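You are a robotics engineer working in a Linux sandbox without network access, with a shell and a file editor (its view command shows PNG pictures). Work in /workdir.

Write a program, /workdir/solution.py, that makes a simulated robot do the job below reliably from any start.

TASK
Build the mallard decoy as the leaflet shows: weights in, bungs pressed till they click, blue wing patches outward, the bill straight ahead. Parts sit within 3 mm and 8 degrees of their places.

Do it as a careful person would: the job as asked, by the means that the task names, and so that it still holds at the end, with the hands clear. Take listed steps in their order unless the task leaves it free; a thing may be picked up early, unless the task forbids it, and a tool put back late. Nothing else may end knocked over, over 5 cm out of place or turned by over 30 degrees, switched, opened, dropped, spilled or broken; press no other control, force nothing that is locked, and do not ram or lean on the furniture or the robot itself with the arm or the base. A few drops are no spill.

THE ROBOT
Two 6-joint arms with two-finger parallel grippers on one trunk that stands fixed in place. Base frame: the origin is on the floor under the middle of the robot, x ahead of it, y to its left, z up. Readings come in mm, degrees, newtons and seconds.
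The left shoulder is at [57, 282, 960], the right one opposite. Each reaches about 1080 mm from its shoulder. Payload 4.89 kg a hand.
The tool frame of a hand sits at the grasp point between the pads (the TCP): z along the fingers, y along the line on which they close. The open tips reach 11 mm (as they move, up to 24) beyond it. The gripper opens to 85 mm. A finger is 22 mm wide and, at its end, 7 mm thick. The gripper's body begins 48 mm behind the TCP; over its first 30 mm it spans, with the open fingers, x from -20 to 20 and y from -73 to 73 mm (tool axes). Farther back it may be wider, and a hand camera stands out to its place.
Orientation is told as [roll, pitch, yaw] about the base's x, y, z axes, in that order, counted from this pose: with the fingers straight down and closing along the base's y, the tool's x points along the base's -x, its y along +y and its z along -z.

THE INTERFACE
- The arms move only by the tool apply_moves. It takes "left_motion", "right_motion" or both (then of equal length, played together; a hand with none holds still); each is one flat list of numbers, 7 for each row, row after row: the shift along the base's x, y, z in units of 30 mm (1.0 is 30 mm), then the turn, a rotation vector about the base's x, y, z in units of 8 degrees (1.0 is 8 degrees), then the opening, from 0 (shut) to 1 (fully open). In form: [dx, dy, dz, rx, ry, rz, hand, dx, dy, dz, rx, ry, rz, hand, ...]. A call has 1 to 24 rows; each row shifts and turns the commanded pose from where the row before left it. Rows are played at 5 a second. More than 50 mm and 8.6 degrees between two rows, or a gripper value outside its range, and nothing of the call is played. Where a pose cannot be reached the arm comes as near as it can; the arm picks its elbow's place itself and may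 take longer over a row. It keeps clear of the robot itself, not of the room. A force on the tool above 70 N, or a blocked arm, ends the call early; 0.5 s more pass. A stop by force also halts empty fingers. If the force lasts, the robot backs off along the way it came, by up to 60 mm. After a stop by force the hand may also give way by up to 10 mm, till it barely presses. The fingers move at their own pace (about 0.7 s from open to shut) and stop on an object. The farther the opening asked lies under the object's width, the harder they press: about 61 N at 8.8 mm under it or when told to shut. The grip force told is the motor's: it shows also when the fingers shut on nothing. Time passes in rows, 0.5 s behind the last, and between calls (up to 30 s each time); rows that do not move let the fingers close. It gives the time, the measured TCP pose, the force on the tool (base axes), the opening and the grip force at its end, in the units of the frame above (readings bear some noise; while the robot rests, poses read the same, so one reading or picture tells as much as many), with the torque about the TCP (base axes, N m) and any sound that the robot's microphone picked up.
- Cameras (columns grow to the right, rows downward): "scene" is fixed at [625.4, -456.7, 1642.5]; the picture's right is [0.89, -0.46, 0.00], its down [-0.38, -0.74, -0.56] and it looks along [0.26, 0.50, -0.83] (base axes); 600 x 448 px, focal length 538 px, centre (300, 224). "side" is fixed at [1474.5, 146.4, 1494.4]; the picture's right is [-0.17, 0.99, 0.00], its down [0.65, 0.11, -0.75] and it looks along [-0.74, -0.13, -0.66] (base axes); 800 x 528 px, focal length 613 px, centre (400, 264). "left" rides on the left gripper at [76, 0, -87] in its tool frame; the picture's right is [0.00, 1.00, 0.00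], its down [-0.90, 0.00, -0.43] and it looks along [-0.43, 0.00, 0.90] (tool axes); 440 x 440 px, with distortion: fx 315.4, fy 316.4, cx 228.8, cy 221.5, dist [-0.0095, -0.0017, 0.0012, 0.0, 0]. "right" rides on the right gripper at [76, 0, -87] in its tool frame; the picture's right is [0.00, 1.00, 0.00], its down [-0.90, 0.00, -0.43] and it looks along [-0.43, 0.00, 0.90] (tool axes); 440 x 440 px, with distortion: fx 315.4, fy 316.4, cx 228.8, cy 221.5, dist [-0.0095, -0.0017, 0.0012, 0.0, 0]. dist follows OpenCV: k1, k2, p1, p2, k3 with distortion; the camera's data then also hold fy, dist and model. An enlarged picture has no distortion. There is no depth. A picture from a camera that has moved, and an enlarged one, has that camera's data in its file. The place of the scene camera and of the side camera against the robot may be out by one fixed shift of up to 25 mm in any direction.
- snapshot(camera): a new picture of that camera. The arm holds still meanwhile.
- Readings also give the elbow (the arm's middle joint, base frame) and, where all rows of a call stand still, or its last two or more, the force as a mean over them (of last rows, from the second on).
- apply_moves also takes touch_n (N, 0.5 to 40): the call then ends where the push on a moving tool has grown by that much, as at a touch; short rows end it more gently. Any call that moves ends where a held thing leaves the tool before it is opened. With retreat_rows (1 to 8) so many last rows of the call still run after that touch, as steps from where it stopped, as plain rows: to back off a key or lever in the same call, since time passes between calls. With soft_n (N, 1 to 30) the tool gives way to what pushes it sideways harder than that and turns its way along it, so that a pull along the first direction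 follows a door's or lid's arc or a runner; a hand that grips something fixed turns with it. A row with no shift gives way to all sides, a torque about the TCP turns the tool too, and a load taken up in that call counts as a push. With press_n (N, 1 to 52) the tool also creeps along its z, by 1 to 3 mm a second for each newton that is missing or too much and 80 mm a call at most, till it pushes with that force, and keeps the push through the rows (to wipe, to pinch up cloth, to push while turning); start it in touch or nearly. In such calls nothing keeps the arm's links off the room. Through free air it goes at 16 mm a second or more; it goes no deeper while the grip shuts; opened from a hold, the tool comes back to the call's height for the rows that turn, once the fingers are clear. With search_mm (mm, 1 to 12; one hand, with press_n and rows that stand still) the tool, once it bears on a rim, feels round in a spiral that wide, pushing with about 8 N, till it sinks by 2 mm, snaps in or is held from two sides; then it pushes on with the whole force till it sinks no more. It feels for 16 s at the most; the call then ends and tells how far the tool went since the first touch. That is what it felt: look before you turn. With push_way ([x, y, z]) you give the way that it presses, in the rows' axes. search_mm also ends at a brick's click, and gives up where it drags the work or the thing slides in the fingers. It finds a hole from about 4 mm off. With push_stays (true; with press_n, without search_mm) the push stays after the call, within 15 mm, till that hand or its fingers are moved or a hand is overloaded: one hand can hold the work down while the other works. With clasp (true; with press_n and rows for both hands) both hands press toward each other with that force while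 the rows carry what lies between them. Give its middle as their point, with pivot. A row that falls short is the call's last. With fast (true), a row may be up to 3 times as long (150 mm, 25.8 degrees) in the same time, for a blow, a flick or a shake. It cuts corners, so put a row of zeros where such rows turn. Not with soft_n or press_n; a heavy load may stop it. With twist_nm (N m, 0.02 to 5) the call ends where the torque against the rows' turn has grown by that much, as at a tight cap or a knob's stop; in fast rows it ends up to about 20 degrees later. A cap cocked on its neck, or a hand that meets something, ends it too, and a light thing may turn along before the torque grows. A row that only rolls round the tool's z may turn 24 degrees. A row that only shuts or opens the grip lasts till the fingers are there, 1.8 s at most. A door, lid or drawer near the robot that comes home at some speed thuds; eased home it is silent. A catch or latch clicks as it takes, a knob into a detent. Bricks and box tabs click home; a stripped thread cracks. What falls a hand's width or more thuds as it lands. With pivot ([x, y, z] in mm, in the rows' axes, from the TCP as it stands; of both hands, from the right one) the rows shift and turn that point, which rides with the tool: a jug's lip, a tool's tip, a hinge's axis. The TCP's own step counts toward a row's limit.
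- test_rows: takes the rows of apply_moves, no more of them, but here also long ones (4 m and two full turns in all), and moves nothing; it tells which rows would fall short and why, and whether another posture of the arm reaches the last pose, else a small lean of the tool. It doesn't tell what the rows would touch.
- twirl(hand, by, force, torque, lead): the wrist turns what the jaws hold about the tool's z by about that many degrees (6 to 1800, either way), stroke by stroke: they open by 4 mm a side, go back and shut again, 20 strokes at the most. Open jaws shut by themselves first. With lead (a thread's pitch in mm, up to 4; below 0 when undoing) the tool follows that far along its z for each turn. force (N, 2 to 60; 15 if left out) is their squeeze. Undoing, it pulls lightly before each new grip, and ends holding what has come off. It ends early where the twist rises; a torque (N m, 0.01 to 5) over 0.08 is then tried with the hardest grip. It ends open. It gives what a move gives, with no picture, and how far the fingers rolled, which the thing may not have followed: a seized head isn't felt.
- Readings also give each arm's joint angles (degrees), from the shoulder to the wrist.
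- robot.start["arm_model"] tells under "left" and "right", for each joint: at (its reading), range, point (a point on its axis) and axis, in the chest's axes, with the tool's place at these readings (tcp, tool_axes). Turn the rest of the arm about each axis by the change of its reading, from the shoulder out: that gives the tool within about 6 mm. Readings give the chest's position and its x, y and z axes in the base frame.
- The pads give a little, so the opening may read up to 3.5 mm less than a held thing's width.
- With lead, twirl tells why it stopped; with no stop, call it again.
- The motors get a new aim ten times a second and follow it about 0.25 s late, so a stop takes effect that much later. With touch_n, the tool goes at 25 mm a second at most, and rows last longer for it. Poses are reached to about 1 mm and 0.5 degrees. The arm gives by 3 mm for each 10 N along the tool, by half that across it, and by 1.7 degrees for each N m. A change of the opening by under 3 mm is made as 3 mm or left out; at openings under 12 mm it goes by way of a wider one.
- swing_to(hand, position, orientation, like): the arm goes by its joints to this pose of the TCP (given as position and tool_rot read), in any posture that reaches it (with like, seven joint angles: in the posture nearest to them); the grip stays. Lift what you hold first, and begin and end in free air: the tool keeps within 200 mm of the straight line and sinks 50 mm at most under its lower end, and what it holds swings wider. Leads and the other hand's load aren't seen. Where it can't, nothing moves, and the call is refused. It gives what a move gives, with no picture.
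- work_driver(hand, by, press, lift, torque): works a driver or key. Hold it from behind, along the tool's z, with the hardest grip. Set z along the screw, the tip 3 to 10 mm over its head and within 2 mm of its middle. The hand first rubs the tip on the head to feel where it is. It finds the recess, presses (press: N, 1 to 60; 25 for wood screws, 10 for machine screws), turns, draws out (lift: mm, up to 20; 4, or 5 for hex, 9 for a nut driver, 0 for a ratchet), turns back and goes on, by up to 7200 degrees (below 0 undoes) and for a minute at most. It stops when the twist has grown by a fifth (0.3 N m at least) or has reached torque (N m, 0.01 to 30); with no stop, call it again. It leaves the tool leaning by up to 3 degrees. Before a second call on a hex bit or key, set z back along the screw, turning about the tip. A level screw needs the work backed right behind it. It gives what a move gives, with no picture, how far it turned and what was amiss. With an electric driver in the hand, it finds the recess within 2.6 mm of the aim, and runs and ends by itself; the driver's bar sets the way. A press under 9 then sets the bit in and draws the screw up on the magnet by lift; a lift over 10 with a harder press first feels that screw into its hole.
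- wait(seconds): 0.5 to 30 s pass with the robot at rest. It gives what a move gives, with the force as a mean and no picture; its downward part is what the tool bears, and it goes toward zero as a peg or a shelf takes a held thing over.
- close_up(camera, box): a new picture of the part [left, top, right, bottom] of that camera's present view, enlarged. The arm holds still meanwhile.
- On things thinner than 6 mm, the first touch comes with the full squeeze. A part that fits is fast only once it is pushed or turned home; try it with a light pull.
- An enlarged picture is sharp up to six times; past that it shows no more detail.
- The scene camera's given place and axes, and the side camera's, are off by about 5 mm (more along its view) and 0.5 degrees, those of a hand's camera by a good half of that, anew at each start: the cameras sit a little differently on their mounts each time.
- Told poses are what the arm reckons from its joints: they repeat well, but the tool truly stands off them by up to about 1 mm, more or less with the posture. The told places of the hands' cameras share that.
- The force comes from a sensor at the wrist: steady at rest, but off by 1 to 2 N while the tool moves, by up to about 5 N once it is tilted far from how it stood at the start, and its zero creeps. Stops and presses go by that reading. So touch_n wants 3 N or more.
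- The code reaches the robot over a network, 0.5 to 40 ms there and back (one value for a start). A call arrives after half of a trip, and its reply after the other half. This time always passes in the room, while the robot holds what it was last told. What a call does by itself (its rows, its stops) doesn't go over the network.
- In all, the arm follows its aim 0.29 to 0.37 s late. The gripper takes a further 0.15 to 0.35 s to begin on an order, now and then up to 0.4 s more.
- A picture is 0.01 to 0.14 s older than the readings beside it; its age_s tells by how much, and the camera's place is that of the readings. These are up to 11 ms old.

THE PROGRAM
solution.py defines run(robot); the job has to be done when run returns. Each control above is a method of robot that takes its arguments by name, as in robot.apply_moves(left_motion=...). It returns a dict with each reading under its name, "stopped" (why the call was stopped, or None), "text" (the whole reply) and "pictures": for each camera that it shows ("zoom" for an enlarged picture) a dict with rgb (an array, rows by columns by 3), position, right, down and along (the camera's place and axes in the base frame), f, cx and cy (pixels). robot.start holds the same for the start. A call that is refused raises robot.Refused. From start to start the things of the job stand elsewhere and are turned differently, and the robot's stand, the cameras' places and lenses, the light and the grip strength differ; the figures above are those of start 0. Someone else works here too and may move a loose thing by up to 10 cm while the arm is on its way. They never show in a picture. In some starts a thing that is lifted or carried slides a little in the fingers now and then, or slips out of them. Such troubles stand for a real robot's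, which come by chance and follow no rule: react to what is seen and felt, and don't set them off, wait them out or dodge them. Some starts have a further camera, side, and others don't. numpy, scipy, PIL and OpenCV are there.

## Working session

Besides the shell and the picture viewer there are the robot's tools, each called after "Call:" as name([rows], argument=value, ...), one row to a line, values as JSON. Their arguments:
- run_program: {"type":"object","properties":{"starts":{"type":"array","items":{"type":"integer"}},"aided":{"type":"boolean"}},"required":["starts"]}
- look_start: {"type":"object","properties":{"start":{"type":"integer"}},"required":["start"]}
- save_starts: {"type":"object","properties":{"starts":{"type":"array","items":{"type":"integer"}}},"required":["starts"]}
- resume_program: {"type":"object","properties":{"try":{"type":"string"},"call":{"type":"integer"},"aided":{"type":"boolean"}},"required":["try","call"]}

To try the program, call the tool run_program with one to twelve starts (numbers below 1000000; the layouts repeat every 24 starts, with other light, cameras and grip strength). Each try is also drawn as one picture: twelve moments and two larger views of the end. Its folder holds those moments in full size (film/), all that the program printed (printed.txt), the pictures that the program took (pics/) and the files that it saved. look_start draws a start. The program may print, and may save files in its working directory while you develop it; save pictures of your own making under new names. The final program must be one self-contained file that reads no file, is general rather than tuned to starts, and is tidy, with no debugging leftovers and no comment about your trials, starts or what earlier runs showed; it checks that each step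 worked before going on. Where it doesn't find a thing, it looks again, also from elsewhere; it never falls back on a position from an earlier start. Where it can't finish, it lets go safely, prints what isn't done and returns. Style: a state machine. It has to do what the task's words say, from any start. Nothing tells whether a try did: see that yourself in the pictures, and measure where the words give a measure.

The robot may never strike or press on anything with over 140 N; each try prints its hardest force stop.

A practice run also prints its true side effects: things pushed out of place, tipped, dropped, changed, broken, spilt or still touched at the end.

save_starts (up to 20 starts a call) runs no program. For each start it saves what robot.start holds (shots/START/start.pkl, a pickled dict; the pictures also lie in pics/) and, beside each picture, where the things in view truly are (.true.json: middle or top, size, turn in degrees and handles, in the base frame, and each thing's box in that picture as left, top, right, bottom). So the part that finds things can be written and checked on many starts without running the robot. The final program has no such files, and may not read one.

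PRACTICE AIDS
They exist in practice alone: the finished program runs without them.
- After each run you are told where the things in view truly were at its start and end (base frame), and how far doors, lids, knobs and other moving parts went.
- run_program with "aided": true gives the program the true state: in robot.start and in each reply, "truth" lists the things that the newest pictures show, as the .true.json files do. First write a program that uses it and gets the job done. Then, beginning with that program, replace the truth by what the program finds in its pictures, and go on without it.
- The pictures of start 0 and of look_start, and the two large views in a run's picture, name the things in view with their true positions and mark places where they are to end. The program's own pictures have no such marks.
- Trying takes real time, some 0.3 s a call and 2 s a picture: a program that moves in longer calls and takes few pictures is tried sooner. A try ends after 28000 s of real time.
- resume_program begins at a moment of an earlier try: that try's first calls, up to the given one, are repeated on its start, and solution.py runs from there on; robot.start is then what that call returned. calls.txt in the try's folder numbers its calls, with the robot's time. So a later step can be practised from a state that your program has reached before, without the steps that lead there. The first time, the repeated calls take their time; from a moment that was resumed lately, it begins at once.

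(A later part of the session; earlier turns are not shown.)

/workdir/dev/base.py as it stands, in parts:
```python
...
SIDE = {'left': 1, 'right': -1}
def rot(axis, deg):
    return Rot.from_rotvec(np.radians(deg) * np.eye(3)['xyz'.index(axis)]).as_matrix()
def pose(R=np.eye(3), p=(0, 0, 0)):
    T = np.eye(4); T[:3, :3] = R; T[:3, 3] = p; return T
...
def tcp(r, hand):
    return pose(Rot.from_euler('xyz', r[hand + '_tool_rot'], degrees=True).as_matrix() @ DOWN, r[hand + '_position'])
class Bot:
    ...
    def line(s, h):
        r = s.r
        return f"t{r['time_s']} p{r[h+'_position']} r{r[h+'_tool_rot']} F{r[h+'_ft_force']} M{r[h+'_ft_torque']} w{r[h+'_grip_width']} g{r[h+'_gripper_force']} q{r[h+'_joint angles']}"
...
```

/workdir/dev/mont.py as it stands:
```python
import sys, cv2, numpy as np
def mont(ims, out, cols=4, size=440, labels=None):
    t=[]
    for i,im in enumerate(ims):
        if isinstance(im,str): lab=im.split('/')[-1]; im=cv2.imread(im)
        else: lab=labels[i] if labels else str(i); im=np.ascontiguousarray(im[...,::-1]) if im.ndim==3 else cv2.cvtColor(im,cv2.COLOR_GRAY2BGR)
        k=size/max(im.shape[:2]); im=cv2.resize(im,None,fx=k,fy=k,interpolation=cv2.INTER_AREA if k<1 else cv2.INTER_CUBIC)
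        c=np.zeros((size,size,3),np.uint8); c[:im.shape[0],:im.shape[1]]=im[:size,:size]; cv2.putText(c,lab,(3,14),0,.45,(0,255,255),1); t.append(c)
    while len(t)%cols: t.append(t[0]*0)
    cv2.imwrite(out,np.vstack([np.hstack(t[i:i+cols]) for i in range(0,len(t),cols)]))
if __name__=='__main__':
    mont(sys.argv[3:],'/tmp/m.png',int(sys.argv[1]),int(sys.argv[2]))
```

Call:
run_program(starts=[9], aided=true)

```text
start 9: the program ran to its end; ended at 441 s after 279 calls; force stops 0; side effects: none; picture: runs/006_start9/film.png
truly, at the start (base frame, mm): decoy body middle [850.0, -76.0, 775.0], turned 81.0 degrees; ballast weight middle [640.0, 52.0, 755.0], turned -110.0 degrees; left wing middle [722.0, -396.0, 754.0], turned 92.0 degrees; ballast weight middle [972.0, 170.0, 755.0], turned 4.0 degrees; right wing middle [800.0, -399.0, 754.0], turned -104.0 degrees; decoy tail middle [741.0, 241.0, 756.0], turned 168.0 degrees; neck dowel middle [696.0, -216.0, 771.0], turned -104.0 degrees; neck ring middle [869.0, 178.0, 744.0], turned 140.0 degrees; decoy head middle [683.0, -73.0, 772.0], turned -165.0 degrees; wooden bung middle [681.0, 144.0, 749.0], turned 176.0 degrees; wooden bung middle [933.0, 244.0, 749.0], turned 14.0 degrees; dowel block middle [696.0, -216.0, 750.0], turned -104.0 degrees
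truly, at the end (base frame, mm): decoy body middle [818.0, -166.0, 776.0], turned 83.0 degrees; ballast weight middle [640.0, 52.0, 755.0], turned -110.0 degrees; left wing middle [722.0, -396.0, 754.0], turned 92.0 degrees; ballast weight middle [972.0, 170.0, 755.0], turned 4.0 degrees; right wing middle [800.0, -399.0, 754.0], turned -104.0 degrees; decoy tail middle [741.0, 241.0, 756.0], turned 168.0 degrees; neck dowel middle [696.0, -216.0, 771.0], turned -104.0 degrees; neck ring middle [869.0, 178.0, 744.0], turned 140.0 degrees; decoy head middle [683.0, -73.0, 772.0], turned -165.0 degrees; wooden bung middle [681.0, 144.0, 749.0], turned 176.0 degrees; wooden bung middle [933.0, 244.0, 749.0], turned 14.0 degrees
{'ballast weight': {'name': 'ballast weight', 'centre': [640.0, 52.0, 755.0], 'size': [18.0, 18.0, 30.0], 'yaw': -110.0, 'tilt': 0, 'foot_top_z': [740.0, 770.0]}, 'wooden bung': {'name': 'wooden bung', 'centre': [681.0, 144.0, 749.0], 'size': [24.0, 24.0, 19.0], 'yaw': 176.0, 'tilt': 0, 'foot_top_z': [740.0, 759.0]}, 'neck ring': {'name': 'neck ring', 'centre': [869.0, 178.0, 744.0], 'size': [41.0, 41.0, 9.0], 'yaw': 140.0, 'tilt': 0, 'foot_top_z': [740.0, 749.0]}, 'decoy body': {'name': 'decoy body', 'centre': [850.0, -76.0, 775.0], 'size': [279.0, 140.0, 71.0], 'yaw': 81.0, 'tilt': 0, 'foot_top_z': [740.0, 811.0]}, 'right wing': {'name': 'right wing', 'centre': [800.0, -399.0, 754.0], 'size': [130.0, 41.0, 27.0], 'yaw': -104.0, 'tilt': 0, 'foot_top_z': [740.0, 767.0]}, 'decoy tail': {'name': 'decoy tail', 'centre': [741.0, 241.0, 756.0], 'size': [71.0, 50.0, 31.0], 'yaw': 168.0, 'tilt': 0, 'foot_top_z': [740.0, 771.0]}, 'left wing': {'name': 'left wing', 'centre': [722.0, -396.0, 754.0], 'size': [130.0, 41.0, 27.0], 'yaw': 92.0, 'tilt': 0, 'foot_top_z':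 [740.0, 767.0]}, 'neck dowel': {'name': 'neck dowel', 'centre': [696.0, -216.0, 771.0], 'size': [12.0, 12.0, 50.0], 'yaw': -104.0, 'tilt': 0, 'foot_top_z': [746.0, 796.0]}, 'dowel block': {'name': 'dowel block', 'centre': [696.0, -216.0, 750.0], 'size': [60.0, 60.0, 20.0], 'yaw': -104.0, 'tilt': 0, 'foot_top_z': [740.0, 760.0]}, 'decoy head': {'name': 'decoy head', 'centre': [683.0, -73.0, 772.0], 'size': [106.0, 45.0, 64.0], 'yaw': -165.0, 'tilt': 0, 'foot_top_z': [740.0, 804.0]}}
decoy body 10 919.6428796154041
left wing 18 850.993362538786
right wing 16 850.993362538786
decoy head 16 868.993362538786
neck dowel 10 867.993362538786
decoy body 6 919.6428796154041
decoy tail 16 852.993362538786
wooden bung 10 845.993362538786
ballast weight 9 851.993362538786
neck ring 7 840.993362538786
```

```bash
cd /workdir/dev; python3 - <<'EOF'
import pickle
from mont import mont
S=pickle.load(open('../runs/006_start9/e3.pkl','rb'))
for i,s in enumerate(S):
    bt=[t['centre'] for t in (s['truth'] or []) if t['name']=='decoy body']
    if i<30 or s['tag']=='decoy body': print(i,s['cam'],s['tag'],s['tcp'][s['cam']][:3,3].round(),bt, round(s['f']), s['cx'],s['cy'],s['rgb'].shape)
mont([s['rgb'] for s in S[:48]],'/tmp/m.png',8,245)
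mont([s['rgb'] for s in S[48:96]],'/tmp/m2.png',8,245,[str(i) for i in range(48,96)])
EOF
```

```text
0 right finger [ 720. -300. 1000.] [[850.0, -76.0, 775.0]] 876 592.0 -46.9 (440, 440, 3)
1 right finger [ 720. -300. 1000.] [[850.0, -76.0, 775.0]] 876 -147.9 -47.1 (440, 440, 3)
2 right finger [ 720. -300. 1000.] [[850.0, -76.0, 775.0]] 968 420.8 -6.8 (440, 440, 3)
3 right finger [ 720. -300. 1000.] [[850.0, -76.0, 775.0]] 968 20.8 -6.8 (440, 440, 3)
4 right finger [ 720. -300. 1000.] [[850.0, -76.0, 775.0]] 983 220.8 2.4 (440, 440, 3)
5 right decoy body [ 810. -104.  969.] [[850.0, -76.0, 775.0]] 461 221.1 319.9 (440, 440, 3)
6 right decoy body [804.  25. 920.] [[850.0, -76.0, 775.0]] 472 221.1 237.8 (440, 440, 3)
7 right decoy body [ 872. -122.  969.] [[850.0, -76.0, 775.0]] 461 221.1 319.9 (440, 440, 3)
8 right decoy body [750. -29. 920.] [[850.0, -76.0, 775.0]] 472 221.1 237.8 (440, 440, 3)
9 right decoy body [832. -68. 969.] [[850.0, -76.0, 775.0]] 467 220.3 287.5 (440, 440, 3)
10 right decoy body [ 742. -104.  919.] [[850.0, -76.0, 775.0]] 472 221.1 237.8 (440, 440, 3)
11 right decoy body [ 786. -168.  919.] [[850.0, -76.0, 775.0]] 472 221.1 237.8 (440, 440, 3)
12 right decoy body [839. -93. 968.] [[850.0, -76.0, 775.0]] 467 220.3 287.5 (440, 440, 3)
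13 right decoy body [ 859. -188.  920.] [[850.0, -76.0, 775.0]] 472 221.1 237.8 (440, 440, 3)
14 right decoy body [800. -72. 969.] [[850.0, -76.0, 775.0]] 461 221.1 319.9 (440, 440, 3)
15 right left wing [ 800. -385.  852.] [[850.0, -76.0, 775.0]] 674 220.5 244.9 (440, 440, 3)
16 right left wing [ 673. -409.  884.] [[850.0, -76.0, 775.0]] 657 221.6 361.3 (440, 440, 3)
17 right left wing [ 772. -338.  852.] [[850.0, -76.0, 775.0]] 674 220.5 244.9 (440, 440, 3)
18 right left wing [ 726. -396.  887.] [[850.0, -76.0, 775.0]] 668 220.6 315.7 (440, 440, 3)
19 right left wing [ 723. -320.  852.] [[850.0, -76.0, 775.0]] 674 220.5 244.9 (440, 440, 3)
20 right left wing [ 724. -449.  884.] [[850.0, -76.0, 775.0]] 657 221.6 361.3 (440, 440, 3)
21 right left wing [ 673. -339.  851.] [[850.0, -76.0, 775.0]] 674 220.5 244.9 (440, 440, 3)
22 right left wing [ 721. -396.  887.] [[850.0, -76.0, 775.0]] 668 220.6 315.7 (440, 440, 3)
23 right left wing [ 646. -386.  852.] [[850.0, -76.0, 775.0]] 674 220.5 244.9 (440, 440, 3)
24 right left wing [ 773. -407.  884.] [[850.0, -76.0, 775.0]] 657 221.6 361.3 (440, 440, 3)
25 right left wing [ 656. -438.  852.] [[850.0, -76.0, 775.0]] 674 220.5 244.9 (440, 440, 3)
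26 right left wing [ 720. -401.  887.] [[850.0, -76.0, 775.0]] 668 220.6 315.7 (440, 440, 3)
27 right left wing [ 697. -473.  852.] [[850.0, -76.0, 775.0]] 674 220.5 244.9 (440, 440, 3)
28 right left wing [ 741. -350.  884.] [[850.0, -76.0, 775.0]] 657 221.6 361.3 (440, 440, 3)
29 right left wing [ 751. -472.  851.] [[850.0, -76.0, 775.0]] 674 220.5 244.9 (440, 440, 3)
80 left decoy body [799. -74. 970.] [[818.0, -166.0, 776.0]] 461 221.1 319.9 (440, 440, 3)
81 left decoy body [875.  32. 921.] [[818.0, -166.0, 776.0]] 472 221.1 237.8 (440, 440, 3)
82 left decoy body [800.  24. 920.] [[818.0, -166.0, 776.0]] 472 221.1 237.8 (440, 440, 3)
83 left decoy body [747. -32. 921.] [[818.0, -166.0, 776.0]] 472 221.1 237.8 (440, 440, 3)
84 left decoy body [ 742. -108.  920.] [[818.0, -166.0, 776.0]] 472 221.1 237.8 (440, 440, 3)
85 left decoy body [814. -42. 970.] [[818.0, -166.0, 776.0]] 461 221.1 319.9 (440, 440, 3)
```

View /tmp/m.png

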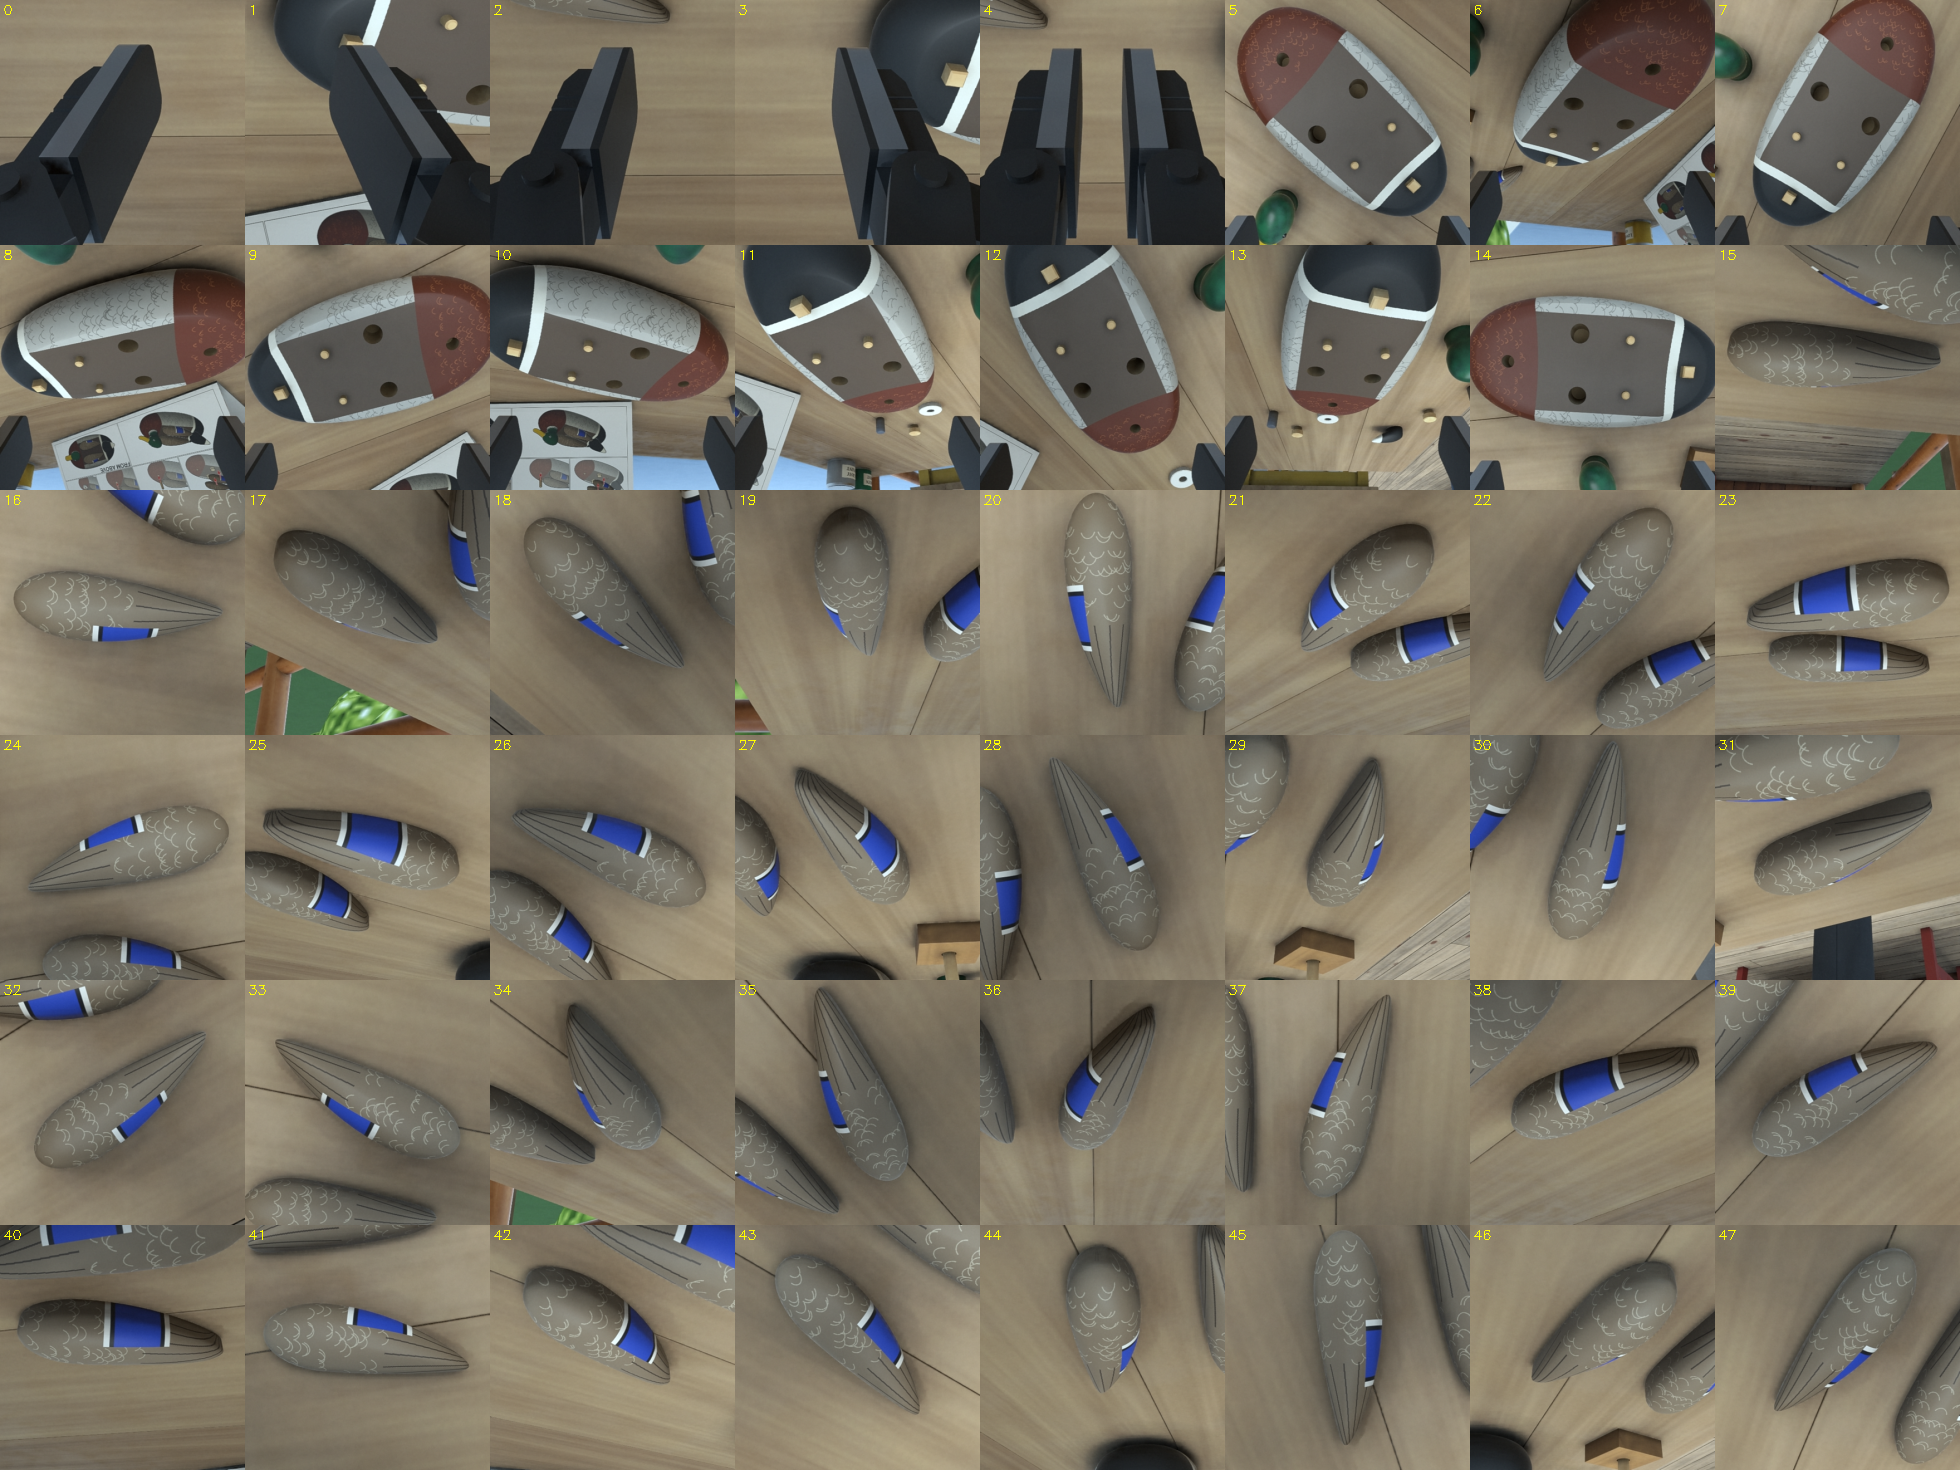

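View /tmp/m2.png

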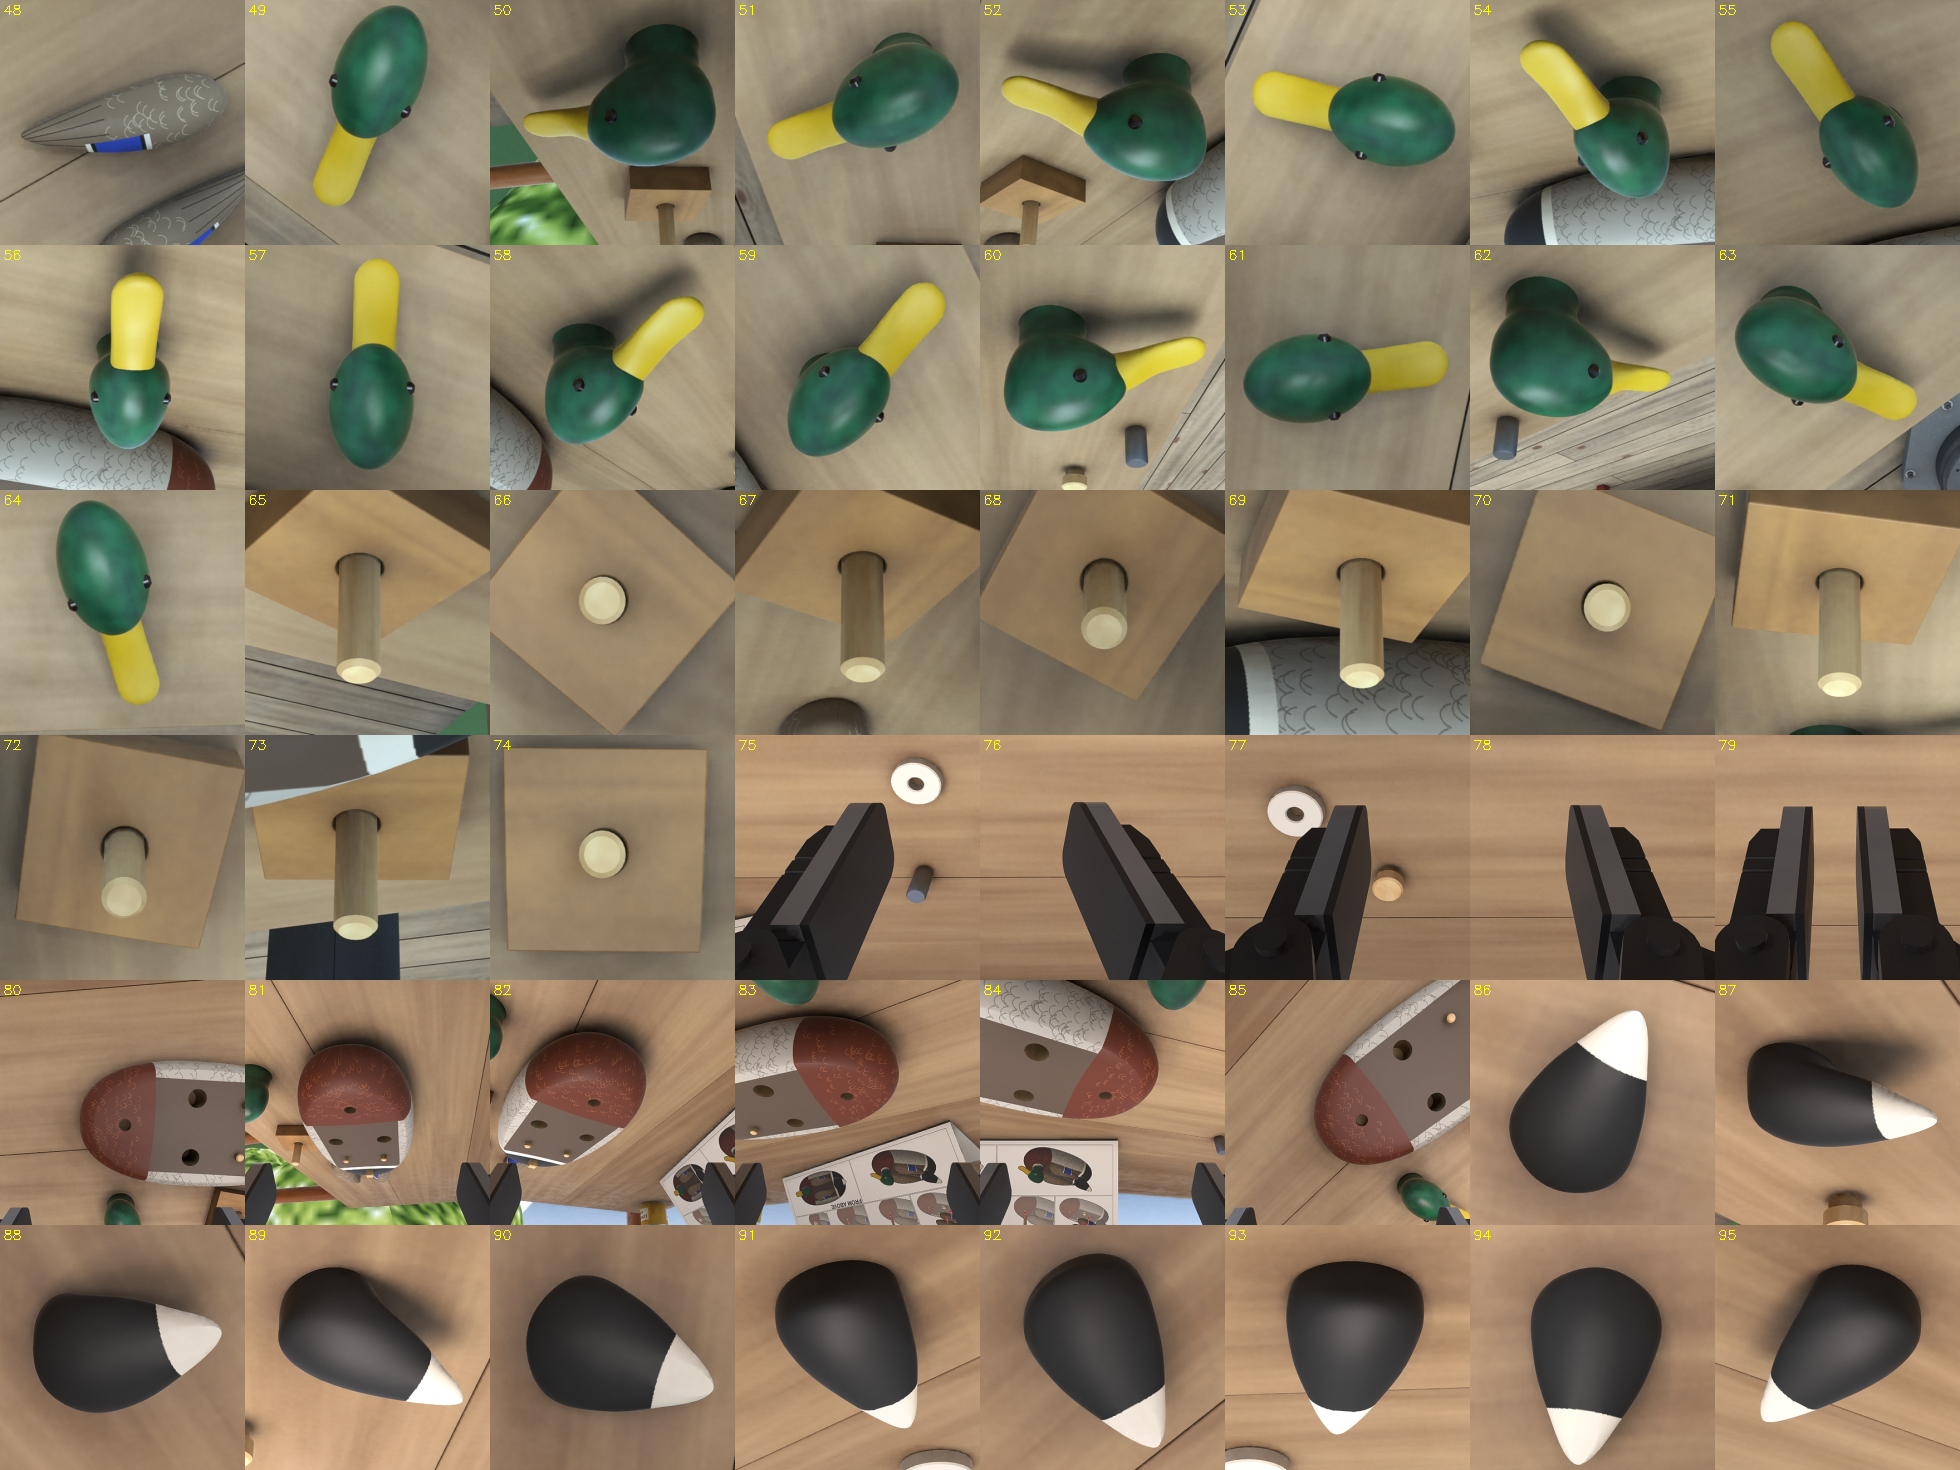

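```bash
cd /workdir/dev; cat > vz.py <<'EOF'
from base import *
from mont import mont
def campose(p):
    R = np.stack([p['right'], p['down'], p['along']], 1); U, _, Vt = np.linalg.svd(R)
    return pose(U @ Vt, p['position'])
def rect(p, T, z, xr, yr, k=5, grid=10, Tc=None, plane='xy'):
    xs = np.arange(xr[0], xr[1], 1 / k); ys = np.arange(yr[1], yr[0], -1 / k)
    X, Y = np.meshgrid(xs, ys)
    P = np.stack([X, Y, X * 0 + z], -1) if plane == 'xy' else np.stack([X, X * 0 + z, Y], -1) if plane == 'xz' else np.stack([X * 0 + z, X, Y], -1)
    P = P @ T[:3, :3].T + T[:3, 3]
    Tc = campose(p) if Tc is None else Tc
    d = (P - Tc[:3, 3]) @ Tc[:3, :3]
    u = (d[..., :2] / d[..., 2:] * p['f'] + [p['cx'] - .5, p['cy'] - .5]).astype(np.float32)
    im = cv2.remap(p['rgb'], u[..., 0], u[..., 1], cv2.INTER_CUBIC)
    if grid:
        o = im.copy()
        for x in range(int(np.ceil(xr[0] / grid)) * grid, int(xr[1]), grid):
            cv2.line(o, (int((x - xr[0]) * k), 0), (int((x - xr[0]) * k), 9999), (0, 255, 255), 1); cv2.putText(im, str(x), (int((x - xr[0]) * k), 12), 0, .35, (255, 255, 0))
        for y in range(int(np.ceil(yr[0] / grid)) * grid, int(yr[1]), grid):
            cv2.line(o, (0, int((yr[1] - y) * k)), (9999, int((yr[1] - y) * k)), (0, 255, 255), 1); cv2.putText(im, str(y), (0, int((yr[1] - y) * k)), 0, .35, (255, 255, 0))
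        im = cv2.addWeighted(im, .75, o, .25, 0)
    return im
def tpose(t): return pose(rot('z', t['yaw']), [*t['centre'][:2], 740])
def save(im, f='/tmp/m.png'): cv2.imwrite(f, im[..., ::-1])
EOF
python3 - <<'EOF'
from vz import *
S=pickle.load(open('../runs/006_start9/e3.pkl','rb'))
for i in range(68,77): print(i,S[i]['tcp']['right'][:3,3],[t['centre'] for t in S[i]['truth'] if t['name']=='decoy body'])
for h in SIDE:
    M=np.array([np.linalg.inv(s['tcp'][h])@campose(s) for s in S if s['cam']==h])
    print(h,M[:,:3,3].mean(0),M[:,:3,3].std(0)); rv=Rot.from_matrix(M[0,:3,:3].T@M[:,:3,:3]).as_rotvec(degrees=True); print(rv.std(0)*100); print(np.round(M.mean(0),4).tolist())
T=tpose(S[5]['true'])
save(np.vstack([rect(S[14],T,60,(-150,150),(-80,80),5),rect(S[7],T,60,(-150,150),(-80,80),5)]))
EOF
```

```text
68 [ 695.  -216.1  905.5] [[818.0, -166.0, 776.0]]
69 [ 617.6 -229.6  869.2] [[818.0, -166.0, 776.0]]
70 [ 746.5 -216.1  900.6] [[818.0, -166.0, 776.0]]
71 [ 690.6 -299.8  868.5] [[818.0, -166.0, 776.0]]
72 [ 695.2 -225.8  904.3] [[818.0, -166.0, 776.0]]
73 [ 771.7 -240.3  868. ] [[818.0, -166.0, 776.0]]
74 [ 645.4 -208.5  900.3] [[818.0, -166.0, 776.0]]
75 [ 448.7 -454.6 1078.6] [[818.0, -166.0, 776.0]]
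76 [ 448.7 -454.6 1078.6] [[818.0, -166.0, 776.0]]
left [ 76.16   0.16 -87.61] [0.16 0.16 0.14]
[4.13 3.96 3.08]
[[0.0004, -0.9027, -0.4303, 76.1625], [1.0, 0.0004, 0.0002, 0.1648], [-0.0, -0.4303, 0.9027, -87.6059], [0.0, 0.0, 0.0, 1.0]]
right [ 77.13   0.08 -86.17] [0.14 0.16 0.16]
[3.91 4.15 3.27]
[[0.0005, -0.9027, -0.4302, 77.1311], [1.0, 0.0004, 0.0003, 0.082], [-0.0001, -0.4302, 0.9027, -86.1684], [0.0, 0.0, 0.0, 1.0]]
```

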